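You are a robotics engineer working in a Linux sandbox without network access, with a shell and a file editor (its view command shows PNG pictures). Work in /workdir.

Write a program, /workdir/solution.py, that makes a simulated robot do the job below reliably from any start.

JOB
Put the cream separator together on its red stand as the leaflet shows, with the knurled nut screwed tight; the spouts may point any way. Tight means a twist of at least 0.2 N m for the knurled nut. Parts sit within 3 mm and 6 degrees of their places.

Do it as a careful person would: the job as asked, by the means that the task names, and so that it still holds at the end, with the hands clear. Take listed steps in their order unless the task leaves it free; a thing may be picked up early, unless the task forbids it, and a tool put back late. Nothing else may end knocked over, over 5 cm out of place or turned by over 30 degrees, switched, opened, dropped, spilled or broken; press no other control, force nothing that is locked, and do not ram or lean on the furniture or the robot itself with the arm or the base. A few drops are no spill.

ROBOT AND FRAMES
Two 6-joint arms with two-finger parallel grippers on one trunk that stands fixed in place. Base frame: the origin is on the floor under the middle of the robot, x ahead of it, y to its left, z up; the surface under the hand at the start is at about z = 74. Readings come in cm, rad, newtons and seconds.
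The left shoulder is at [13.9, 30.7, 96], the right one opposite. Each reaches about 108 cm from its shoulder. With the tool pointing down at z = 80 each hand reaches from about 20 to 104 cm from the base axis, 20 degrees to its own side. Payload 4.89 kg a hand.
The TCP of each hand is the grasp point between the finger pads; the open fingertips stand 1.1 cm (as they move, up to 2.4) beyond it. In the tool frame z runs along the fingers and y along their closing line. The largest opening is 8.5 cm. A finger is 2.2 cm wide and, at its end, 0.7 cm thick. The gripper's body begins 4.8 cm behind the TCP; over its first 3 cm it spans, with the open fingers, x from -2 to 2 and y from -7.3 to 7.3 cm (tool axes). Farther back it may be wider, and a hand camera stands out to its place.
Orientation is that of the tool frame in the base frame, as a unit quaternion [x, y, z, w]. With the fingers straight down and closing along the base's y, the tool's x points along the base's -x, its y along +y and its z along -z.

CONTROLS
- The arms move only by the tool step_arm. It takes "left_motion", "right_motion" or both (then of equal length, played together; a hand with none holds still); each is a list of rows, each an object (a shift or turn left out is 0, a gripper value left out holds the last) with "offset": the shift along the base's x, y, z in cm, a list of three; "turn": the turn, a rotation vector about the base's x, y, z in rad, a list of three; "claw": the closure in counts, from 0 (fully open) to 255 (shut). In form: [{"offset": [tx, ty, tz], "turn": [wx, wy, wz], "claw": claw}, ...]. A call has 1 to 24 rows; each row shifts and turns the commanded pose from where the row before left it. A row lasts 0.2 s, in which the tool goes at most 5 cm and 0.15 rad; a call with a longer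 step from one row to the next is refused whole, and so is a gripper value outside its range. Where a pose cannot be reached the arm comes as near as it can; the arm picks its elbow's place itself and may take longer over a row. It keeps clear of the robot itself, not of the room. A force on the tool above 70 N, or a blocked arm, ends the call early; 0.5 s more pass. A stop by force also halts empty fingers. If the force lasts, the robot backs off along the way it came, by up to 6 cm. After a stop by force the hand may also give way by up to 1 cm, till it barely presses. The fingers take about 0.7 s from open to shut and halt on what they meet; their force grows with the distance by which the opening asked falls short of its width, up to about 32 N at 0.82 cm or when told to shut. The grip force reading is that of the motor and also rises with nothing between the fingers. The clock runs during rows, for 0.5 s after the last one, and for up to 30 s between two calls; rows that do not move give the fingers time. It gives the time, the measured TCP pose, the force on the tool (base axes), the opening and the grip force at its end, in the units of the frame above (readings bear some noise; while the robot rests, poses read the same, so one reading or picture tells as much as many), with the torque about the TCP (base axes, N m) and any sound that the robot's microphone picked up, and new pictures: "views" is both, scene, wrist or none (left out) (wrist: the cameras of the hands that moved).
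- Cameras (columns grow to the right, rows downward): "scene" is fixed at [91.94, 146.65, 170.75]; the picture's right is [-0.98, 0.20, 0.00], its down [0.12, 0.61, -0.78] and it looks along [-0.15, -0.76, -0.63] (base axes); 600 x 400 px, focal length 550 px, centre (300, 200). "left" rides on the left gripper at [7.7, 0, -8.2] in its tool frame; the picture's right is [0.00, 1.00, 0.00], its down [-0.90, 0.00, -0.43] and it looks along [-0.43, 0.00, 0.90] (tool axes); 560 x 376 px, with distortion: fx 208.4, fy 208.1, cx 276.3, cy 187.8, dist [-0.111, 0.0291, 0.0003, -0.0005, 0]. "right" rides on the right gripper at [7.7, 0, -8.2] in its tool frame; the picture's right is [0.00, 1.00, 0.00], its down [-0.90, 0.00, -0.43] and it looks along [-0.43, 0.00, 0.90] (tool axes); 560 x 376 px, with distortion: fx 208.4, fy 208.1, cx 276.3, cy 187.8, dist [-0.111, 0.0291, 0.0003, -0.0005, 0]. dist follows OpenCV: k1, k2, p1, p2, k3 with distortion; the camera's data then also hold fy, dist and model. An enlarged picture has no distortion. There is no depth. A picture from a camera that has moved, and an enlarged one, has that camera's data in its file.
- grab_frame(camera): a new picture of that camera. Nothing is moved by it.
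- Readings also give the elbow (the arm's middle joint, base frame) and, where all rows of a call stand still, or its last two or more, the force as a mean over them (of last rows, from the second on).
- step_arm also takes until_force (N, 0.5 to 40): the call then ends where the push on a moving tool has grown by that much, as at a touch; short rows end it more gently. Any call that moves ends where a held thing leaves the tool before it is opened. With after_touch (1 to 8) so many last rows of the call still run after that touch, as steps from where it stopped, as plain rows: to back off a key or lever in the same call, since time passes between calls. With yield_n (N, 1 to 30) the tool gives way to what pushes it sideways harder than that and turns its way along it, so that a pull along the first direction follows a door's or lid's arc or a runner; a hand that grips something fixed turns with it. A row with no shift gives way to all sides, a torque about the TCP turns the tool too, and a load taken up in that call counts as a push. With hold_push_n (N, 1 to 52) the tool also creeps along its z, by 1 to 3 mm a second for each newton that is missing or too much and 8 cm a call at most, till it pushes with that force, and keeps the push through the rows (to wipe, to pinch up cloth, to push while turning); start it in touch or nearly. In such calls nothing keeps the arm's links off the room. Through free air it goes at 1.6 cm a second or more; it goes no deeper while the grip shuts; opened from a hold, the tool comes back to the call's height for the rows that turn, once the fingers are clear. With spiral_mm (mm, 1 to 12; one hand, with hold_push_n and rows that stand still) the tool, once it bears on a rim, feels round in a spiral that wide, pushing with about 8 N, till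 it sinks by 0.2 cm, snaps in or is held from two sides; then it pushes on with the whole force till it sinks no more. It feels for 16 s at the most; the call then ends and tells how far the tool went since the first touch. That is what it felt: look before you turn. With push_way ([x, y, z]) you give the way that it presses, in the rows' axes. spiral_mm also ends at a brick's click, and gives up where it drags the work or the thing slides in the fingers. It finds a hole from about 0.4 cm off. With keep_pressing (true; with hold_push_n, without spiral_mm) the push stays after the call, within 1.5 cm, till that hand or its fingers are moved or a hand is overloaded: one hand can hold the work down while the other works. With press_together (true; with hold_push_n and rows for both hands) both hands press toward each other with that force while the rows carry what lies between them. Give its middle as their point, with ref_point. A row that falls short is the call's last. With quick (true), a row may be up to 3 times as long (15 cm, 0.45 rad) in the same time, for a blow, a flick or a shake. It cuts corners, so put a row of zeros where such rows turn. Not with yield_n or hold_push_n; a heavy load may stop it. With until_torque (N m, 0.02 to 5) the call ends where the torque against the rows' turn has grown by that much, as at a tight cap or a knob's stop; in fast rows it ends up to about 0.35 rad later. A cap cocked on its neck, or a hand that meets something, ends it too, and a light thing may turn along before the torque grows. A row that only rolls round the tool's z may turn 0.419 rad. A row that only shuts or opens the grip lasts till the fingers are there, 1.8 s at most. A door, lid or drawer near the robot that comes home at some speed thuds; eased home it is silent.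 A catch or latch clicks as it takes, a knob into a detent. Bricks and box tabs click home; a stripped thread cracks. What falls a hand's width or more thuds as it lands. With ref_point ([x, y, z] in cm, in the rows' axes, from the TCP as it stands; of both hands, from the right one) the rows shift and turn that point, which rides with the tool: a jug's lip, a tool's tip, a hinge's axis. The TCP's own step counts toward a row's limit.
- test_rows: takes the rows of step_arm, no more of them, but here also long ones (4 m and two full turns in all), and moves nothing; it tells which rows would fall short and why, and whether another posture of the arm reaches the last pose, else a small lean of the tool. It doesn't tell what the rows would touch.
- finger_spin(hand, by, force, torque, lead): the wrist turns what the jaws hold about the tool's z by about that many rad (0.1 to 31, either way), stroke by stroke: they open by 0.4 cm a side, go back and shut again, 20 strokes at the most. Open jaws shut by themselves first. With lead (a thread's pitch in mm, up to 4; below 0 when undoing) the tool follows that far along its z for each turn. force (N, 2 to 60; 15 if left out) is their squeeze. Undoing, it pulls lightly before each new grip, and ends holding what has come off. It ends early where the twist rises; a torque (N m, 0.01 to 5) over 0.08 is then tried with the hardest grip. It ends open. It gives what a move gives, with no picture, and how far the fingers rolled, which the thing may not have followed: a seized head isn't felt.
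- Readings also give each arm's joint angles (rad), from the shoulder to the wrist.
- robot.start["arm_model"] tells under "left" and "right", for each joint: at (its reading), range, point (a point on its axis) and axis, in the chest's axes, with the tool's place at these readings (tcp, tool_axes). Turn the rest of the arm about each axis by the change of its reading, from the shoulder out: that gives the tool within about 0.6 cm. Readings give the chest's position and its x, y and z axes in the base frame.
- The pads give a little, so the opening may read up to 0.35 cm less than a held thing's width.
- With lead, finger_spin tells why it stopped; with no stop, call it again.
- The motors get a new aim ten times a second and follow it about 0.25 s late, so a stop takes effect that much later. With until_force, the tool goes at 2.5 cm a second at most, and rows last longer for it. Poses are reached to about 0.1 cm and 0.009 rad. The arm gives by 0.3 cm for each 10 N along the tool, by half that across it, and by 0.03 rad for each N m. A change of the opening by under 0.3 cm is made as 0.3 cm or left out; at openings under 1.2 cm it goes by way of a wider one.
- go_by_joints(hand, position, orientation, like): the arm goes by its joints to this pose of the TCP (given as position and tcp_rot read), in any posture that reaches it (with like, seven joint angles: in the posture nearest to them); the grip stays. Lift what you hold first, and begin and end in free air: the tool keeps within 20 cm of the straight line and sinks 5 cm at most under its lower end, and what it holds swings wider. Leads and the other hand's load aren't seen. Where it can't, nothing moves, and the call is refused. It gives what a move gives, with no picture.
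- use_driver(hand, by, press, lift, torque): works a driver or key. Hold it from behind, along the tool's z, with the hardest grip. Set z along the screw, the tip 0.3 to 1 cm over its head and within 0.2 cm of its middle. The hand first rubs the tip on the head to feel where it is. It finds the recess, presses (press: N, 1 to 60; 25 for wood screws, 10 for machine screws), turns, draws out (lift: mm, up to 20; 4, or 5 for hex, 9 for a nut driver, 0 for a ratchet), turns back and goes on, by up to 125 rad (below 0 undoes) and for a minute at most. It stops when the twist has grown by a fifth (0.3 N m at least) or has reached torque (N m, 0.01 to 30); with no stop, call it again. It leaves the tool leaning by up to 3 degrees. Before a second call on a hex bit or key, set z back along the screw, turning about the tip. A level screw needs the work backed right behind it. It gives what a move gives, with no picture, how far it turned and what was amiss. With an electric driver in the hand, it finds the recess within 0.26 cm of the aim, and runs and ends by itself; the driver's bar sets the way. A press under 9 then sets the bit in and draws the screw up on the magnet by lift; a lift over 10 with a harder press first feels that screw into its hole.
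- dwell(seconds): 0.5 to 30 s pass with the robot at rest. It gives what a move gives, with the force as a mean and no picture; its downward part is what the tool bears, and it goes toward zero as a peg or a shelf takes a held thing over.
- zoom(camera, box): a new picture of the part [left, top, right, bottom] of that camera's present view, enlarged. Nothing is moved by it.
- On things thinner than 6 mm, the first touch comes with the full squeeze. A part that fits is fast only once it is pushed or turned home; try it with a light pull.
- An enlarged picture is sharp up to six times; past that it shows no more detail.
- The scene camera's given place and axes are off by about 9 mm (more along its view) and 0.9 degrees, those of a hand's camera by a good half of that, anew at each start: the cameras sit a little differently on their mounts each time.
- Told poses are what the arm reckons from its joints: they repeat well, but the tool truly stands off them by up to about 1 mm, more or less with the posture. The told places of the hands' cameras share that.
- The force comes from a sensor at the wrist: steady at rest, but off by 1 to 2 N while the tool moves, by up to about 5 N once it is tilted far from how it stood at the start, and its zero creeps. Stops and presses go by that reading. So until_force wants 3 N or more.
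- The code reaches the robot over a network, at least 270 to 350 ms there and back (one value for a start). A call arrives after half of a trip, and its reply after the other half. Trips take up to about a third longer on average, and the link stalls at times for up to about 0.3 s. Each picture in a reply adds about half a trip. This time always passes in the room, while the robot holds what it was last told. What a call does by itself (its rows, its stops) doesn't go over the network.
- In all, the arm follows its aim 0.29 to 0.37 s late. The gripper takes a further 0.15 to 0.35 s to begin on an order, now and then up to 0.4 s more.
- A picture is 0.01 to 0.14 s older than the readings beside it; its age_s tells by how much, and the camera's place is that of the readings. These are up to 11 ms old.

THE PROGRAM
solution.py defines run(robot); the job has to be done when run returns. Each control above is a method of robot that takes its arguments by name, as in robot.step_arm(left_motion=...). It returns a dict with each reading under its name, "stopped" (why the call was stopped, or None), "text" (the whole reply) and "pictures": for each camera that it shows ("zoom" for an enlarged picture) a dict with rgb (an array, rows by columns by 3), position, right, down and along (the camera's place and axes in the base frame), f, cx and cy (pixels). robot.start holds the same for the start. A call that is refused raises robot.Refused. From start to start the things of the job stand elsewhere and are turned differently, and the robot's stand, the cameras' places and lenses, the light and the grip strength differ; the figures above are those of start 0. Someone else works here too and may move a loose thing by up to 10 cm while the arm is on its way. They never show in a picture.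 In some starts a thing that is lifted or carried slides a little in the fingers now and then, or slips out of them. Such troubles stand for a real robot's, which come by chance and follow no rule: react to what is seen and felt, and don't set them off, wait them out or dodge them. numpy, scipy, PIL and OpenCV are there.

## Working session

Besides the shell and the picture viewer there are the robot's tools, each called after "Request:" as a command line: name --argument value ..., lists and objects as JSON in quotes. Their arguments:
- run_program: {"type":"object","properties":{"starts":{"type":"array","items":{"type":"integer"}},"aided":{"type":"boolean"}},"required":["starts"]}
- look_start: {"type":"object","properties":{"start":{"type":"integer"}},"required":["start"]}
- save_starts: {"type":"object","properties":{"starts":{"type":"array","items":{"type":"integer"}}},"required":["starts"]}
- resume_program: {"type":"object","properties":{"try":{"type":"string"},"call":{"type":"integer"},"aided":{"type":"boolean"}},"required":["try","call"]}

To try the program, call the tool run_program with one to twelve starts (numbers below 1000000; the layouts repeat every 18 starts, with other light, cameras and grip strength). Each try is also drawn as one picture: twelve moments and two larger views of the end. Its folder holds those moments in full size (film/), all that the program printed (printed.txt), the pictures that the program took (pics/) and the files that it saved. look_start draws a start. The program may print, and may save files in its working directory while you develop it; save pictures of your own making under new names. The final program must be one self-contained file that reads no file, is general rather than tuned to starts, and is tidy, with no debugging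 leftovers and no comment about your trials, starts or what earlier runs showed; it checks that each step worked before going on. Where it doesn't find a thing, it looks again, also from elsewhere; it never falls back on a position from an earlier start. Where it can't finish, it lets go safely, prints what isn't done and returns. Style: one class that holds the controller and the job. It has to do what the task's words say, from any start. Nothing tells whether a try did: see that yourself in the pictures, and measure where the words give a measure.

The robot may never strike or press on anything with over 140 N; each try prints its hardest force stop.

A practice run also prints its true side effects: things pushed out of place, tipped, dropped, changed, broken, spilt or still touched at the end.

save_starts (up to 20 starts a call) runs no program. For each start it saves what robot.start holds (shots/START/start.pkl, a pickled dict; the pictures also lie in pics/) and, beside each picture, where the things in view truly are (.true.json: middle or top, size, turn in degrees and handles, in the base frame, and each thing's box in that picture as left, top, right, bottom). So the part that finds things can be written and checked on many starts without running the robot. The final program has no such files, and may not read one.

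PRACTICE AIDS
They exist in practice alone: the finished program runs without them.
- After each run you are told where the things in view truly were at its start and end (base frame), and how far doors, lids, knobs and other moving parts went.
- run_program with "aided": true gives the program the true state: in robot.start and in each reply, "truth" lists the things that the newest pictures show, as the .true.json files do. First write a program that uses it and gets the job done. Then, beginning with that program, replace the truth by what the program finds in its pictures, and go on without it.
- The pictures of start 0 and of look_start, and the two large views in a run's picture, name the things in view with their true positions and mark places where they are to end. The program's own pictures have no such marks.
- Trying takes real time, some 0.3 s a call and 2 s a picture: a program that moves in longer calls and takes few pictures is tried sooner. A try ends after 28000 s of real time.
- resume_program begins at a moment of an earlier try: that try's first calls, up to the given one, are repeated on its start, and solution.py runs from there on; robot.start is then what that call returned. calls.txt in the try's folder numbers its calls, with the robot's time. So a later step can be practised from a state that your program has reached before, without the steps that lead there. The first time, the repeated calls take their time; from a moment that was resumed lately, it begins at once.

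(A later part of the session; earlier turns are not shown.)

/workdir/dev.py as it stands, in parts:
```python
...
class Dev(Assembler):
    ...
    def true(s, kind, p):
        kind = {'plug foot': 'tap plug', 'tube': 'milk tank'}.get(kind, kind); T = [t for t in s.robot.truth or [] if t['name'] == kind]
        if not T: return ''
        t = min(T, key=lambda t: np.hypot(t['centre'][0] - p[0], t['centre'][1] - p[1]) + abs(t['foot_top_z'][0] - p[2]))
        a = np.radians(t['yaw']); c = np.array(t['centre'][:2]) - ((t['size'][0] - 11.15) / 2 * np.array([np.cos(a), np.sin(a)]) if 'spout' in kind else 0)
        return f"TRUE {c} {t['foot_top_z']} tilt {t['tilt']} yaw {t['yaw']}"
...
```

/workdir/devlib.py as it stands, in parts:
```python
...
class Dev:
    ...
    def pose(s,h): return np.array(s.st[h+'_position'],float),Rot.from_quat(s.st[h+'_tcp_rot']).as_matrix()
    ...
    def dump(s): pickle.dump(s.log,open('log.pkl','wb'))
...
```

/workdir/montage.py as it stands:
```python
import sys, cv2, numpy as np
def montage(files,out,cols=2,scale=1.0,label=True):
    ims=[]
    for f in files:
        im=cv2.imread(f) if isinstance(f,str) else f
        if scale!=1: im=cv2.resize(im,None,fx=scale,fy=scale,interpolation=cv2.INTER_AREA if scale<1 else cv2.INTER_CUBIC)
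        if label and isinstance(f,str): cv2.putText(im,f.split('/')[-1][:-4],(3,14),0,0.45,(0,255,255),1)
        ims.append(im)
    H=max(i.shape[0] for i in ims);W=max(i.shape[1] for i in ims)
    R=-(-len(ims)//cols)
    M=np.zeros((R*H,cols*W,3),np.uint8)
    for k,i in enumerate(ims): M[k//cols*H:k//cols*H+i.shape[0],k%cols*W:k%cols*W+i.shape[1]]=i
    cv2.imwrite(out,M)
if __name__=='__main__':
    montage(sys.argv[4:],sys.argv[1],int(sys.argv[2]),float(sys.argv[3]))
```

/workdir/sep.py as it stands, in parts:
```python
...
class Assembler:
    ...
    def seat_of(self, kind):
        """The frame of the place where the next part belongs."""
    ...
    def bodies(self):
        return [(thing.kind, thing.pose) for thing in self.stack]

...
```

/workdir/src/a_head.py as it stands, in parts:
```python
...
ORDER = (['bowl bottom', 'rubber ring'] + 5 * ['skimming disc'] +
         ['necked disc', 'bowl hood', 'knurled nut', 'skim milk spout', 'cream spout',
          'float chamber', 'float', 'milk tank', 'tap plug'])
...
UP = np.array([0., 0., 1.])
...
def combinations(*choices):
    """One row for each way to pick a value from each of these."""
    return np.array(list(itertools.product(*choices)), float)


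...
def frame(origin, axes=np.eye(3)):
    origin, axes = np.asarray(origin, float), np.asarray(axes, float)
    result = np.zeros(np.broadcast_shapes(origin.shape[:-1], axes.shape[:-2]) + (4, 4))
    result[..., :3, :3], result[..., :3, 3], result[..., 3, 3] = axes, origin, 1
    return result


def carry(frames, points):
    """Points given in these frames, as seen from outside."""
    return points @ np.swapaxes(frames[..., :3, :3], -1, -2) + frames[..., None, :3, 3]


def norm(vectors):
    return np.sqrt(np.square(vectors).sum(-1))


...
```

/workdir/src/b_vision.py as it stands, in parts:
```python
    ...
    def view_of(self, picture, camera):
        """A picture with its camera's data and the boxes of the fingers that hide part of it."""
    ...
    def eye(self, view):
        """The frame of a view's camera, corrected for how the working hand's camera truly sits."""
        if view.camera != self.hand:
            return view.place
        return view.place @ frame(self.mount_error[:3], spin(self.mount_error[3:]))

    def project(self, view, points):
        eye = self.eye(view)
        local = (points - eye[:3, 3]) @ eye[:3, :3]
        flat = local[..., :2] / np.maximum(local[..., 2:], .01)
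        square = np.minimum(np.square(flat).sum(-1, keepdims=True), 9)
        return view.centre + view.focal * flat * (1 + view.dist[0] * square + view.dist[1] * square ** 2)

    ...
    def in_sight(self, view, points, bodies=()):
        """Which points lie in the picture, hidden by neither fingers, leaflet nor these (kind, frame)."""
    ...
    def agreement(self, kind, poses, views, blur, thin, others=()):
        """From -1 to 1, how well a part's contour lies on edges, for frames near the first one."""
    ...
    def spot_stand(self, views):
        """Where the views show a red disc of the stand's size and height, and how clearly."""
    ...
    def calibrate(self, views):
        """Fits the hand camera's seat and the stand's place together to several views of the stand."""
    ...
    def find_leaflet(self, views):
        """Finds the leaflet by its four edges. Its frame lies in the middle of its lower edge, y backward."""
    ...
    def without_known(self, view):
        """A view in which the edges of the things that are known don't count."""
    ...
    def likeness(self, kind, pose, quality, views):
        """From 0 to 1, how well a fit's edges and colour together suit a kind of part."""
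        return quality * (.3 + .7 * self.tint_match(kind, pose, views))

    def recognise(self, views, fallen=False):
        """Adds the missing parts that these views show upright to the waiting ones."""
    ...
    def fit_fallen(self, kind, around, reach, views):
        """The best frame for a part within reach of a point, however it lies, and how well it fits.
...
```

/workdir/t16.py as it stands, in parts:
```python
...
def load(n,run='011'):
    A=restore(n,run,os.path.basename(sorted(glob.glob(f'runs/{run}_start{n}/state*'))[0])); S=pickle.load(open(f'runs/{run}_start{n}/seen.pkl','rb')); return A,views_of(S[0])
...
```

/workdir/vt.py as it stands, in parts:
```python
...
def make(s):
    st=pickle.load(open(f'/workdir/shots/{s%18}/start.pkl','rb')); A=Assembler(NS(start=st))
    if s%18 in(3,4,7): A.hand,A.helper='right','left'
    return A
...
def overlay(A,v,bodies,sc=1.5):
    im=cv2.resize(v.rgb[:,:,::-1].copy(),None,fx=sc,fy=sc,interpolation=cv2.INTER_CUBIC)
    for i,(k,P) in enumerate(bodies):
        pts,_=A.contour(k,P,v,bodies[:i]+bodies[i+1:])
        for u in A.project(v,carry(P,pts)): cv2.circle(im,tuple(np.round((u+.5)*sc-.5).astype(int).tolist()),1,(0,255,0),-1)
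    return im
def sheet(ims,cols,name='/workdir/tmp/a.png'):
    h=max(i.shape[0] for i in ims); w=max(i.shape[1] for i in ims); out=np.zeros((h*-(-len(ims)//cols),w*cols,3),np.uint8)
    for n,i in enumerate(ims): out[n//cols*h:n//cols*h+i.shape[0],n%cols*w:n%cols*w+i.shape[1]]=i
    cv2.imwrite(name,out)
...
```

```bash
cd /workdir && cat mock.py
```

```text
"""kinematic stand-in for planner debugging: vision answers from truth"""
from vt import *
class Refused(Exception): pass
class Mock:
    Refused=Refused
    def __init__(s,n):
        s.n=n; s.start=pickle.load(open(f'shots/{n}/start.pkl','rb')); s.st={k:v for k,v in s.start.items()}; s.t=0; s.A=None; s.calls=0; s.minroom=[]
    def step_arm(s,until_force=None,until_torque=None,hold_push_n=None,spiral_mm=None,push_way=None,**k):
        (h,rows),=k.items(); h=h.split('_')[0]; A=s.A; assert 0<len(rows)<=24; s.st=dict(s.st); s.st['stopped']=None; s.t+=.9; s.calls+=1
        T=frame(s.st[h+'_position'],Rotation.from_quat(s.st[h+'_tcp_rot']).as_matrix())
        for r in rows:
            o,w=np.array(r.get('offset',[0,0,0])),np.array(r.get('turn',[0,0,0.]))
            assert norm(o)<=5 and (norm(w)<=.15 or (norm(o)==0 and norm(w)<.419)),r
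            T=frame(T[:3,3]+o,spin(w)@T[:3,:3]); s.t+=max(.2,norm(o)/2.5 if until_force else 0)
            if A.arm(T[None],h,0)[2][0]<-1: print('   UNREACH',h,T[:3,3],A.arm(T[None],h,0)[2])
            if 'claw' in r:
                s.st[h+'_finger_gap']=max(8.5*(1-r['claw']/255),s.width if len(rows)==1 or A.held else 0); s.t+=1 if len(r)==1 else 0
            if until_force in (5,12) and A.held and (T@A.held.grip)[2,3]<A.held.goal[2,3]+(.85 if 'nut' in A.held.kind else 0): s.st['stopped']='force'; break
            if until_torque:
                s.rolled+=norm(w)
                if s.rolled>33: s.st['stopped']='torque'; break
        s.st[h+'_position']=T[:3,3]; s.st[h+'_tcp_rot']=Rotation.from_matrix(T[:3,:3]).as_quat(); return s.st
    def zoom(s,camera,box): s.t+=.6; return {'pictures':{'zoom':s.start['pictures'][camera]}}
    def grab_frame(s,camera): s.t+=.6; return s.start
class M(Assembler):
    def spot_stand(s,v): return np.array([72.55,-26.1,74] if s.B else [69.65,32.95,74]),2
    LF={2:(80.9,23.35,-133.8),3:(72.65,-42.7,179.6),4:(74.5,-40,176.5),5:(81.5,23.25,-131.7),6:(83.35,27.1,-135.2),7:(74.1,-41.35,179.3),0:(83.6,24.55,-136.3),10:(82.7,26.8,-130.5),11:(80.4,26.55,-137.4),14:(81.46,24,-137.5),8:(82.2,23.8,-133.5),9:(79,25.3,-133.2)}
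    def find_leaflet(s,v):
        if s.robot.n in s.LF: x,y,a=s.LF[s.robot.n]; s.leaflet=frame([x,y,74])@turned(np.radians(a)); return
        s.leaflet=frame([74+s.j*.5,-41.5+s.j*.6,74])@turned(3.125) if s.B else frame([82+s.j*.7,23.3+s.j*.7,74])@turned(-2.356)
    def calibrate(s,v): return True
    def recognise(s,v,fallen=False):
        if not hasattr(s,'all'): s.all=[NS(kind=k,pose=frame(p)@turned(a-(1.57 if 'ring' in k else 0))) for k,p,a in s.T]
        s.waiting=[t for t in s.all if not any(t is u for u in s.stack)]
    def fit(s,kind,pose,*a,**k): return pose,.9
    def tint_match(s,*a): return 1
    def shows_rubber(s,*a): return True
    def twist_home(s,*a): return True
    def drag(s,sp,p): s.robot.width=1.4; a=sp.pose[:3,3].copy(); r=s.pipe_pinch(sp,sp.pose)[1]; super().drag(sp,p); s.note.append(f"DRAG r{r:.1f} t{p[:3,2].round(2)} {a[:2].round(1)}->{sp.pose[:2,3].round(1)} wall{s.ways_to_take(sp)[2].max():.1f}")
    def swing_pipe(s,sp): super().swing_pipe(sp); s.note.append(f"SWING ->{np.degrees(np.arctan2(*sp.pose[1::-1,0])):.0f}")
    def plan_sweep(s,sp,pts):
        w=super().plan_sweep(sp,pts)
        if w is not None: s.note.append(f'sweep r{s.room_without(sp,w,1.8).round(1)} t{w[:,:2,2].round(2).tolist()} yaw{s.poses_of(w,s.hand)[:,3].round(1)}')
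        return w
    def with_heading(s,k,p,v): return p
    def plan_grip(s,t): s.robot.width=PARTS[t.kind]['grip'][3]; return super().plan_grip(t)
    def take(s,t,p): super().take(t,p); q=s.poses_of(s.tool()[None],s.hand)[0]; s.note.append(f"{t.kind[:8]} y{q[3]:.1f} t{-q[5]:.1f} r{s.clearance(frame(-3*UP)@s.tool()[None],s.hand,2,near=s.waiting[:0]+[t])[0]:.1f}")
    def hold_hood(s,t):
        s.robot.width=7.2; super().hold_hood(t); s.robot.width=2.95; s.robot.rolled=0; q=s.poses_of(s.tool(s.helper)[None],s.helper)[0]; s.note.append(f"HOLD y{q[3]:.2f} t{-q[5]:.1f} r{s.clearance(s.tool(s.helper)[None],s.helper,8,near=s.stack)[0]:.1f}")
    def roll_rows(s,a,st):
        if a>0 and not s.note[-1].startswith('str'): s.note.append(f'stroke {a:.1f}')
        return super().roll_rows(a,st)
if __name__=='__main__':
  for n in map(int,sys.argv[1:]):
    r=Mock(n); A=M(r); r.A=A; A.B=n in(3,4,7); A.T=truth(n); A.note=[]; A.j=(n%3-1)*2; t0=time.time(); r.width=0
    if len(A.T)!=16: print(n,'truth has',len(A.T),'missing',set(ORDER)-{t[0] for t in A.T})
    A.run(); print(n,f't={r.t:.0f} calls={r.calls} cpu={time.time()-t0:.0f}','|'.join(A.note))
```

```bash
cd /workdir; ls runs/028_start110/pics | grep png | tr '\n' ' '; echo; sed -n '165,260p' runs/028_start110/calls.txt | cut -c1-150
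```

```text
000_left.png 000_right.png 000_scene.png 004_left.png 005_zoom.png 007_left.png 008_zoom.png 011_left.png 012_zoom.png 014_zoom.png 017_zoom.png 019_zoom.png 022_zoom.png 024_left.png 025_zoom.png 028_left.png 029_zoom.png 032_zoom.png 040_zoom.png 045_zoom.png 048_zoom.png 057_zoom.png 065_zoom.png 068_zoom.png 076_zoom.png 082_zoom.png 084_zoom.png 092_zoom.png 098_zoom.png 100_zoom.png 107_zoom.png 113_zoom.png 116_zoom.png 123_zoom.png 129_zoom.png 131_zoom.png 138_zoom.png 144_zoom.png 146_zoom.png 153_zoom.png 159_zoom.png 161_zoom.png 168_zoom.png 173_zoom.png 176_zoom.png 183_left.png 184_zoom.png 186_left.png 188_zoom.png 190_left.png 191_zoom.png 193_left.png 194_zoom.png 196_left.png 197_zoom.png 199_zoom.png 201_left.png 202_zoom.png 205_left.png 206_zoom.png 208_left.png 209_zoom.png 211_left.png 212_zoom.png 214_left.png 215_zoom.png 217_left.png 219_zoom.png 221_left.png 222_zoom.png 224_left.png 225_zoom.png 227_left.png 228_zoom.png 230_left.png 231_zoom.png 233_left.png 234_zoom.png 237_left.png 238_zoom.png 240_left.png 241_zoom.png 243_left.png 244_zoom.png 246_left.png 247_zoom.png 249_left.png 250_zoom.png 252_left.png 253_zoom.png 256_left.png 257_zoom.png 259_left.png 260_zoom.png 262_left.png 263_zoom.png 265_left.png 266_zoom.png 268_left.png 269_zoom.png 271_left.png 272_zoom.png 275_left.png 276_zoom.png 278_left.png 279_zoom.png 281_left.png 282_zoom.png 284_left.png 285_zoom.png 287_left.png 288_zoom.png 290_left.png 291_zoom.png 293_left.png 294_zoom.png 297_left.png 298_zoom.png 300_left.png 301_zoom.png 303_left.png 304_zoom.png 306_left.png 307_zoom.png 309_left.png 310_zoom.png 312_left.png 314_zoom.png 316_left.png 317_zoom.png 319_left.png 320_zoom.png 322_left.png 323_zoom.png 325_left.png 326_zoom.png 328_left.png 329_zoom.png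 331_left.png 332_zoom.png 335_left.png 336_zoom.png 338_left.png 339_zoom.png 341_left.png 342_zoom.png 344_left.png 345_zoom.png 347_left.png 348_zoom.png 350_left.png 351_zoom.png 353_left.png 354_zoom.png 357_left.png 358_zoom.png 360_left.png 361_zoom.png 363_left.png 364_zoom.png 366_left.png 367_zoom.png 369_left.png 370_zoom.png 372_left.png 373_zoom.png 
165 340.6 s step_arm
166 340.9 s zoom
167 344.1 s step_arm
168 344.4 s grab_frame
169 344.9 s zoom
170 347.2 s step_arm
171 347.5 s grab_frame
172 348.0 s zoom
173 350.5 s step_arm
174 350.8 s grab_frame
175 351.3 s zoom
176 354.4 s step_arm
177 354.7 s grab_frame
178 355.2 s zoom
179 358.3 s step_arm
180 358.6 s grab_frame
181 359.1 s zoom
182 362.8 s step_arm
183 363.1 s grab_frame
184 363.6 s zoom
185 366.6 s step_arm
186 367.0 s grab_frame
187 367.5 s zoom
188 369.9 s step_arm
189 370.2 s grab_frame
190 370.7 s zoom
191 374.7 s step_arm
192 375.1 s grab_frame
193 375.5 s zoom
194 377.4 s step_arm
195 377.8 s grab_frame
196 378.2 s zoom
197 380.4 s step_arm
198 380.7 s grab_frame
199 381.2 s zoom
200 386.2 s step_arm
201 386.5 s grab_frame
202 387.0 s zoom
203 389.4 s step_arm
204 389.6 s grab_frame
205 390.1 s zoom
206 392.6 s step_arm
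207 393.0 s grab_frame
208 393.4 s zoom
209 396.4 s step_arm
210 396.7 s grab_frame
211 397.2 s zoom
212 400.1 s step_arm
213 400.4 s grab_frame
214 400.9 s zoom
215 404.5 s step_arm
216 404.9 s grab_frame
217 405.3 s zoom
218 408.5 s step_arm
219 408.9 s grab_frame
220 409.4 s zoom
221 411.7 s step_arm
222 412.0 s grab_frame
223 412.5 s zoom
224 416.6 s step_arm
225 416.9 s grab_frame
226 417.4 s zoom
227 419.3 s step_arm
228 419.6 s grab_frame
229 420.1 s zoom
230 422.1 s step_arm
231 422.5 s grab_frame
232 423.0 s zoom
233 427.8 s step_arm
234 428.2 s grab_frame
235 428.7 s zoom
236 430.9 s step_arm
237 431.2 s grab_frame
238 431.7 s zoom
239 434.1 s step_arm
240 434.4 s grab_frame
241 434.9 s zoom
242 437.9 s step_arm
243 438.2 s grab_frame
244 438.7 s zoom
245 441.5 s step_arm
246 441.8 s grab_frame
247 442.3 s zoom
248 445.8 s step_arm
249 446.1 s grab_frame
250 446.6 s zoom
251 449.7 s step_arm
252 450.0 s grab_frame
253 450.5 s zoom
254 452.9 s step_arm
255 453.2 s grab_frame
256 453.7 s zoom
257 458.7 s step_arm
258 459.0 s grab_frame
259 459.5 s zoom
260 462.3 s step_arm
```

```bash
cd /workdir && p=runs/028_start110/pics; python3 montage.py tmp/a.png 3 0.7 $p/184_zoom.png $p/188_zoom.png $p/191_zoom.png $p/199_zoom.png $p/202_zoom.png $p/206_zoom.png; python3 -c "
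import cv2; print(cv2.imread('tmp/a.png').shape)"
```

```text
(524, 1176, 3)
```

View /workdir/tmp/a.png

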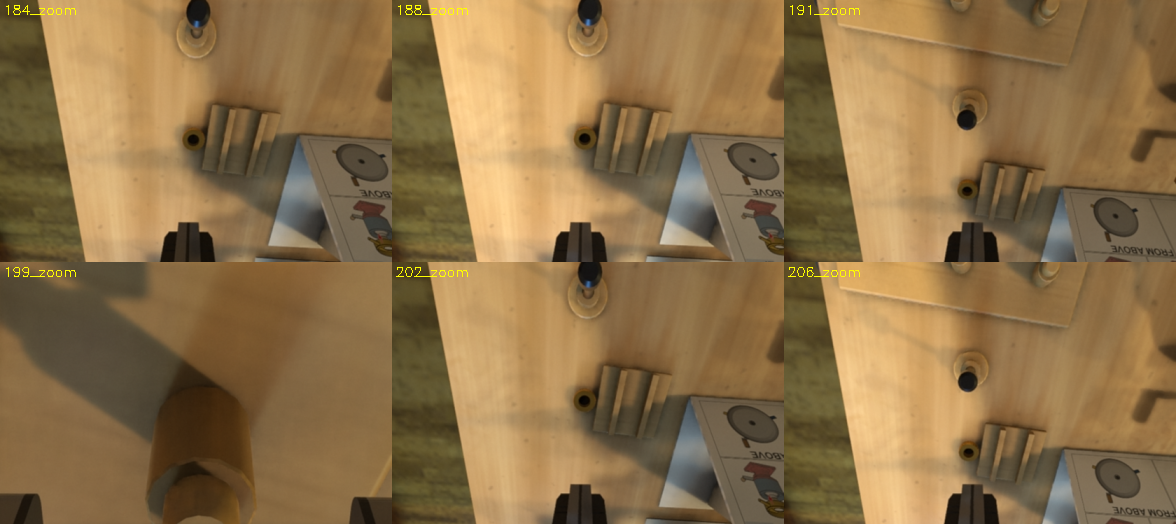

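```bash
cd /workdir && python3 montage.py tmp/a.png 2 1.0 shots/8/pics/000_scene.png shots/3/pics/000_scene.png && cat runs/028_start116/pics/369_zoom.json; echo; cat runs/028_start116/pics/004_left.json; echo; ls runs/028_start116/pics | grep png | tail -50 | tr '\n' ' '; python3 - <<'E'
import json,glob
seen={}
for f in glob.glob('shots/*/pics/*.true.json'):
    for t in json.load(open(f))['things']:
        seen.setdefault(t['name'],t)
for k,t in seen.items(): print(k,t['size'],t['foot_top_z'])
E
```

```text
{"position": [49.55, 17.54, 102.17], "right": [-0.2348, 0.9721, -0.0012], "down": [0.776, 0.1882, 0.602], "along": [0.5854, 0.1403, -0.7985], "f": 311.8, "cx": 272.8, "cy": 264.2, "age_s": 0.027}

251_zoom.png 255_zoom.png 262_zoom.png 269_zoom.png 271_left.png 272_zoom.png 274_zoom.png 280_left.png 281_zoom.png 283_zoom.png 290_zoom.png 296_zoom.png 298_zoom.png 305_zoom.png 310_zoom.png 312_zoom.png 320_zoom.png 325_zoom.png 327_zoom.png 334_zoom.png 340_zoom.png 342_zoom.png 348_left.png 349_zoom.png 351_zoom.png 358_left.png 359_zoom.png 361_zoom.png 368_left.png 369_zoom.png 371_left.png 372_zoom.png 374_left.png 375_zoom.png 377_left.png 378_zoom.png 381_left.png 382_zoom.png 384_left.png 385_zoom.png 387_left.png 388_zoom.png 390_left.png 391_zoom.png 393_left.png 394_zoom.png 396_left.png 397_zoom.png 399_left.png 400_zoom.png bowl bottom [7.8, 7.8, 9.3] [74.0, 83.3]
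rubber ring [7.6, 7.6, 0.3] [76.0, 76.3]
skimming disc [5.8, 5.7, 2.0] [76.4, 78.5]
necked disc [5.8, 5.7, 3.6] [76.4, 80.0]
bowl hood [7.2, 7.2, 7.2] [74.0, 81.2]
skim milk spout [17.1, 11.2, 7.1] [74.0, 81.1]
cream spout [16.1, 11.2, 3.3] [74.0, 77.3]
float chamber [11.2, 11.2, 4.7] [74.0, 78.7]
float [5.6, 5.6, 2.8] [74.0, 76.8]
milk tank [18.0, 17.5, 7.9] [74.0, 81.9]
tap plug [1.8, 1.8, 9.5] [74.8, 84.3]
knurled nut [3.0, 2.9, 1.2] [74.0, 75.2]cat: runs/028_start116/pics/004_left.json: No such file or directory
```

View /workdir/tmp/a.png

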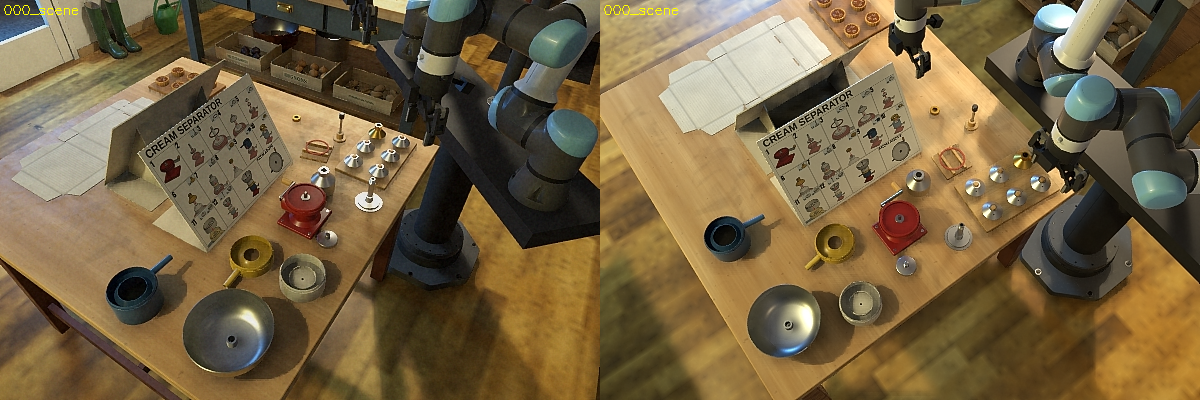

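```bash
cd /workdir && ls runs/028_start116/pics | grep png | head -22 | tr '\n' ' '; cat > fl.py <<'E'
"""views from the pics of a final-build run"""
from t11 import *
import glob
def pic(path):
    j=json.load(open(path[:-4]+'.json')); j['rgb']=cv2.imread(path)[:,:,::-1].copy(); return j
def final_run(run,n):
    A=make(n); d=f'runs/{run}_start{n}/pics/'; files=sorted(glob.glob(d+'*.png'))
    h=A.hand; first=pic(d+f'000_{h}.png')
    cam=lambda p: frame(p['position'],np.array([p['right'],p['down'],p['along']]).T)
    ax=cam(first); 
    mount=frame([7.7,0,-8.2],np.array([[0,1,0],[-.9,0,-.43],[-.43,0,.9]]).T)
    def view(f,gap=0):
        p=pic(f); T=cam(p)@np.linalg.inv(mount); A.state={h+'_position':T[:3,3],h+'_tcp_rot':Rotation.from_matrix(T[:3,:3]).as_quat(),h+'_finger_gap':gap}
        v=A.view_of(p,h); v.n=int(os.path.basename(f)[:3]); return v
    files=[f for f in files if not os.path.basename(f).startswith('000')]
    sv=[view(f) for f in files[:6]]+[view(f) for f in files[10:14]]; st=[view(f,8.5) for f in files[6:10]]
    place,_=A.spot_stand(sv[:4:2]); A.stack=[NS(kind='stand',pose=frame(place))]; A.find_leaflet(sv[::2]); print(A.calibrate(st),A.stack[0].pose[:3,3]); A.find_leaflet(sv[::2])
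    return A,sv,{int(os.path.basename(f)[:3]):f for f in files},view
E
cat > t32.py <<'E'
from fl import *
A,sv,F,view=final_run('028',116)
A.recognise(sv); print([(t.kind,t.pose[:2,3]) for t in A.waiting]); print(A.leaflet[:2,3])
A.waiting=[]
for k in ORDER[:-1]: A.stack.append(NS(kind=k,pose=A.seat_of(k)))
V=[A.without_known(view(F[n])) for n in sorted(F) if 368<=n<=391]
print(carry(np.linalg.inv(A.leaflet),np.array([[51.2,24.3,74]])))
pickle.dump((A.leaflet,A.stack,A.mount_error),open('tmp/s116.pkl','wb'))
for p in combinations(range(-45,61,15),range(-45,16,15),[0]):
    P=carry(A.leaflet,p[None])[0]
    near=sorted((v for v in V if A.in_sight(v,P[None],A.bodies())[0]),key=lambda v:norm(A.eye(v)[:3,3]-P)/v.focal[0])[:3]
    if len(near)<3: continue
    t=time.time(); pose,q=A.fit_fallen('tap plug',P,11,near)
    print(p[:2],[v.n for v in near],carry(pose,UP[None]*4.75)[0],'tilt %.0f q %.2f like %.2f  t%.0f'%(np.degrees(np.arccos(pose[2,2])),q,A.likeness('tap plug',pose,q,near),time.time()-t),flush=True)
E
python3 t32.py
```

```text
000_left.png 000_right.png 000_scene.png 003_left.png 005_zoom.png 007_left.png 008_zoom.png 011_left.png 012_zoom.png 014_zoom.png 017_zoom.png 019_zoom.png 022_zoom.png 024_left.png 025_zoom.png 028_left.png 029_zoom.png 032_left.png 033_zoom.png 036_zoom.png 044_zoom.png 050_zoom.png True [69.61 32.81 74.01]
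[('cream spout', array([85.75, 43.33])), ('necked disc', array([37.71,  3.13])), ('knurled nut', array([ 61.47, -13.64])), ('float chamber', array([74.84, 52.82])), ('skimming disc', array([43.67,  9.13])), ('rubber ring', array([58.83,  5.59])), ('tap plug', array([49.83,  0.27])), ('bowl hood', array([61.58, 22.05])), ('bowl bottom', array([50.17, 30.76])), ('skimming disc', array([37.87, 15.09])), ('skimming disc', array([31.74,  9.24])), ('skimming disc', array([49.68, 15.09])), ('float', array([65.64, 41.62])), ('milk tank', array([92.97, 64.99])), ('skimming disc', array([43.78, 21.19]))]
[81.82 24.08]
[[ 20.7  -22.56  -0.01]]
[-45. -45.] [388, 387, 384] [88.74 81.47 74.61] tilt 87 q 0.24 like 0.21  t3
[-45. -30.] [388, 390, 387] [97.07 77.94 74.4 ] tilt 86 q 0.29 like 0.27  t3
[-45. -15.] [391, 388, 390] [103.99  77.97  75.54] tilt 82 q 0.36 like 0.31  t3
[-45.   0.] [391, 390, 371] [112.84  67.21  74.83] tilt 89 q 0.33 like 0.16  t3
[-30. -45.] [388, 385, 387] [70.63 66.97 75.23] tilt 90 q 0.27 like 0.15  t3
[-30. -30.] [388, 387, 385] [81.62 74.5  75.41] tilt 87 q 0.22 like 0.19  t3
[-30. -15.] [391, 388, 390] [101.91  54.54  74.7 ] tilt 88 q 0.08 like 0.04  t3
[-30.   0.] [391, 388, 390] [99.26 35.52 74.7 ] tilt 91 q 0.48 like 0.31  t3
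[-30.  15.] [391, 388, 390] [104.01  31.47  74.85] tilt 86 q 0.64 like 0.42  t3
[-15. -45.] [385, 384, 368] [66.99 61.3  78.44] tilt 9 q 0.38 like 0.28  t3
[-15. -30.] [388, 385, 369] [66.35 60.77 78.74] tilt 7 q 0.35 like 0.32  t3
[-15. -15.] [388, 372, 387] [75.13 35.51 74.83] tilt 90 q 0.25 like 0.13  t3
[  0. -45.] [385, 384, 368] [51.17 44.96 79.11] tilt 5 q 0.26 like 0.17  t3
[  0. -30.] [372, 369, 385] [66.11 37.36 74.37] tilt 87 q 0.37 like 0.28  t3
[ 15. -30.] [372, 369, 378] [51.22 24.21 74.71] tilt 86 q 0.57 like 0.51  t3
[ 15. -15.] [369, 375, 372] [50.8  23.93 74.81] tilt 88 q 0.42 like 0.35  t4
[ 30. -30.] [378, 385, 377] [50.61 24.03 74.93] tilt 86 q 0.53 like 0.47  t3
[ 30. -15.] [375, 372, 378] [57.13  4.28 75.52] tilt 86 q 0.34 like 0.20  t4
[30.  0.] [369, 375, 382] [58.13  1.39 74.56] tilt 90 q 0.45 like 0.29  t3
[30. 15.] [382, 372, 381] [81.83 -4.25 75.64] tilt 80 q 0.38 like 0.16  t3
[ 45. -15.] [375, 378, 374] [36.04 10.43 74.92] tilt 88 q 0.50 like 0.35  t3
[45.  0.] [382, 375, 381] [58.53 -3.35 74.76] tilt 83 q 0.29 like 0.19  t3
[45. 15.] [382, 375, 381] [ 54.11 -24.76  74.53] tilt 90 q 0.30 like 0.23  t2
[ 60. -15.] [378, 381, 377] [ 40.62 -11.82  75.98] tilt 84 q 0.27 like 0.21  t3
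[60.  0.] [382, 378, 381] [ 45.33 -16.21  74.88] tilt 92 q 0.30 like 0.25  t3
[60. 15.] [382, 381, 374] [ 55.94 -26.42  74.57] tilt 89 q 0.34 like 0.21  t3
```

```bash
cd /workdir && cat > t33.py <<'E'
from fl import *
A,sv,F,view=final_run('028',116)
for k in ORDER[:-1]: A.stack.append(NS(kind=k,pose=A.seat_of(k)))
V={n:A.without_known(view(F[n])) for n in sorted(F) if 368<=n<=400}
near=[V[n] for n in (372,369,378)]
pose,q=A.fit_fallen('tap plug',np.array([51,24,74.]),4,near); print(q,pose)
ims=[]
for n in (369,372,375,378,385,394):
    v=V[n]; u=A.project(v,carry(pose,UP[None]*4.75))[0].astype(int); im=overlay(A,v,[('tap plug',pose)],3); raw=cv2.resize(v.rgb[:,:,::-1],None,fx=3,fy=3,interpolation=cv2.INTER_CUBIC)
    print(n,A.agreement('tap plug',pose[None],[v],1.,1))
    x,y=np.maximum(u*3-190,0); ims.append(im[y:y+380,x:x+380])
sheet(ims,3)
E
python3 t33.py
```

```text
True [69.61 32.81 74.01]
0.5728429677086565 [[-0.04 -0.83 -0.56 53.87]
 [ 0.05 -0.56  0.83 20.28]
 [-1.    0.    0.06 74.41]
 [ 0.    0.    0.    1.  ]]
369 [0.54]
372 [0.67]
375 [0.46]
378 [0.51]
385 [0.6]
394 [0.64]
```

View /workdir/tmp/a.png

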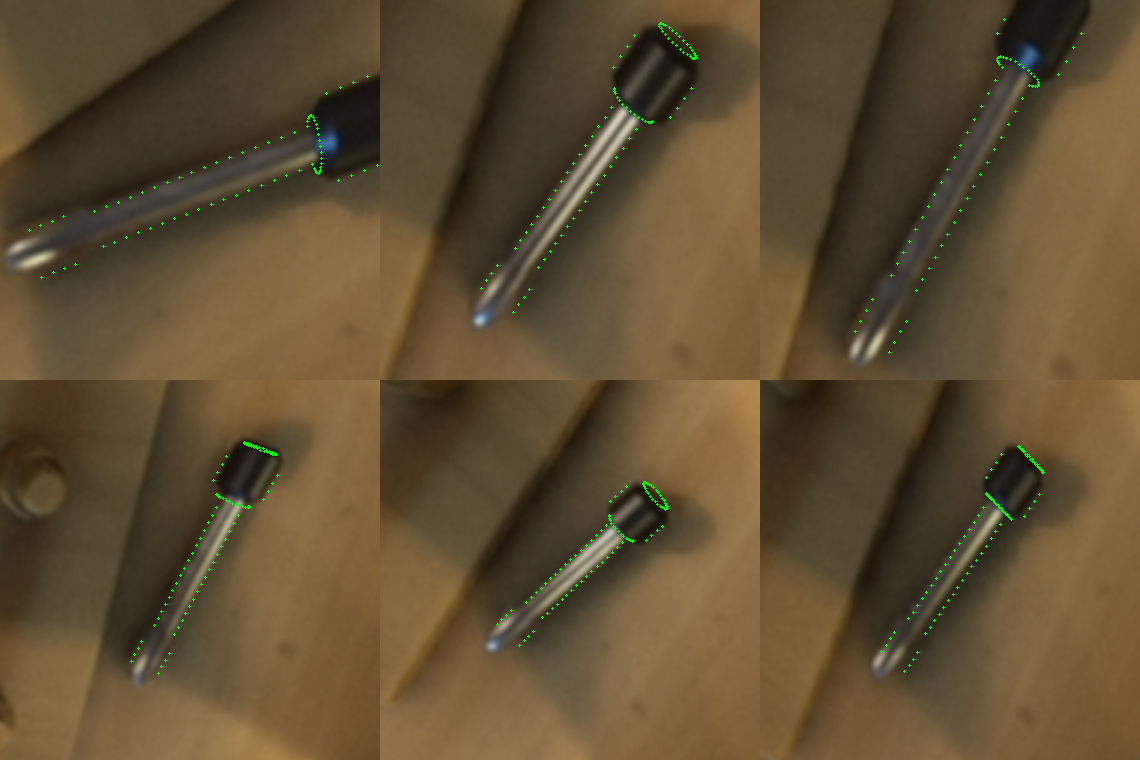

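```bash
cd /workdir && for r in 013 021 028; do for d in runs/${r}_*; do s=$(grep -h -o "the [a-z ]* slipped" $d/printed.txt | sed 's/the //; s/ slipped//' | tr '\n' ','); [ -n "$s" ] && echo "$d $s $(grep -c 'put together' $d/printed.txt)"; done; done; ls runs | cut -c1-3 | sort | uniq -c | tr '\n' ' '; ls runs/022_start2 | grep -v '^f[0-9]' | tr '\n' ' '; cat dl.py
```

```text
runs/013_start20 knurled nut, 1
runs/013_start25 skim milk spout, 1
runs/013_start27 knurled nut, 1
runs/013_start32 float, 1
runs/013_start34 skimming disc, 0
runs/021_start41 skim milk spout, 1
runs/028_start109 bowl hood, 1
runs/028_start110 knurled nut, 0
runs/028_start114 tap plug, 1
runs/028_start116 skim milk spout,tap plug,tap plug,tap plug, 0
      1 002       1 003       1 004       1 005       1 006       1 007       1 008       6 009       4 010      12 011       8 012      12 013      12 014       1 015       1 016       1 017       1 018       1 019       1 020      12 021      12 022       4 023       1 024       1 025       1 026       1 027      12 028 calls.txt fallen.pkl film film.png fits.pkl log.txt pics printed.txt seen.pkl solution.py state024_bowlbottom.pkl state037_rubberring.pkl state051_fallen.pkl state074_fallen.pkl state091_skimmingdisc.pkl state116_skimmingdisc.pkl state141_skimmingdisc.pkl state206_fallen.pkl state239_fallen.pkl state272_fallen.pkl state305_fallen.pkl state338_fallen.pkl state371_fallen.pkl state371_skimmingdisc.pkl state396_skimmingdisc.pkl state420_neckeddisc.pkl state462_fallen.pkl state495_fallen.pkl state528_fallen.pkl state561_fallen.pkl state594_fallen.pkl state627_fallen.pkl state660_fallen.pkl state662_end.pkl import sys,re
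run=sys.argv[1]
for n in sys.argv[2:]:
    L=open(f'runs/{run}_start{n}/log.txt').read().split('\n'); print('==',n); blocks=[]; 
    for l in L:
        if ' ADD ' in l: blocks.append([])
        if blocks: blocks[-1].append(l)
    for b in blocks:
        P=[l for l in b if 'PRINT Try' in l]
        if not P: continue
        gave=any('GIVEUP' in l for l in b); i=b.index(P[0])
        t=[l for l in b[i:] if 'TRUE' in l and ('fit' in l or 'FALLEN' in l)]
        f=[l for l in b[i:] if 'FALLEN' in l]
        print('GAVEUP' if gave else 'ok    ',b[0][:4],b[0].split('ADD ')[1][:9],len(P),'|',t[0][t[0].index('TRUE')+5:] if t else '', '|', re.sub(r'.*\] low','low',f[0].split('TRUE')[0]) if f else '')
```

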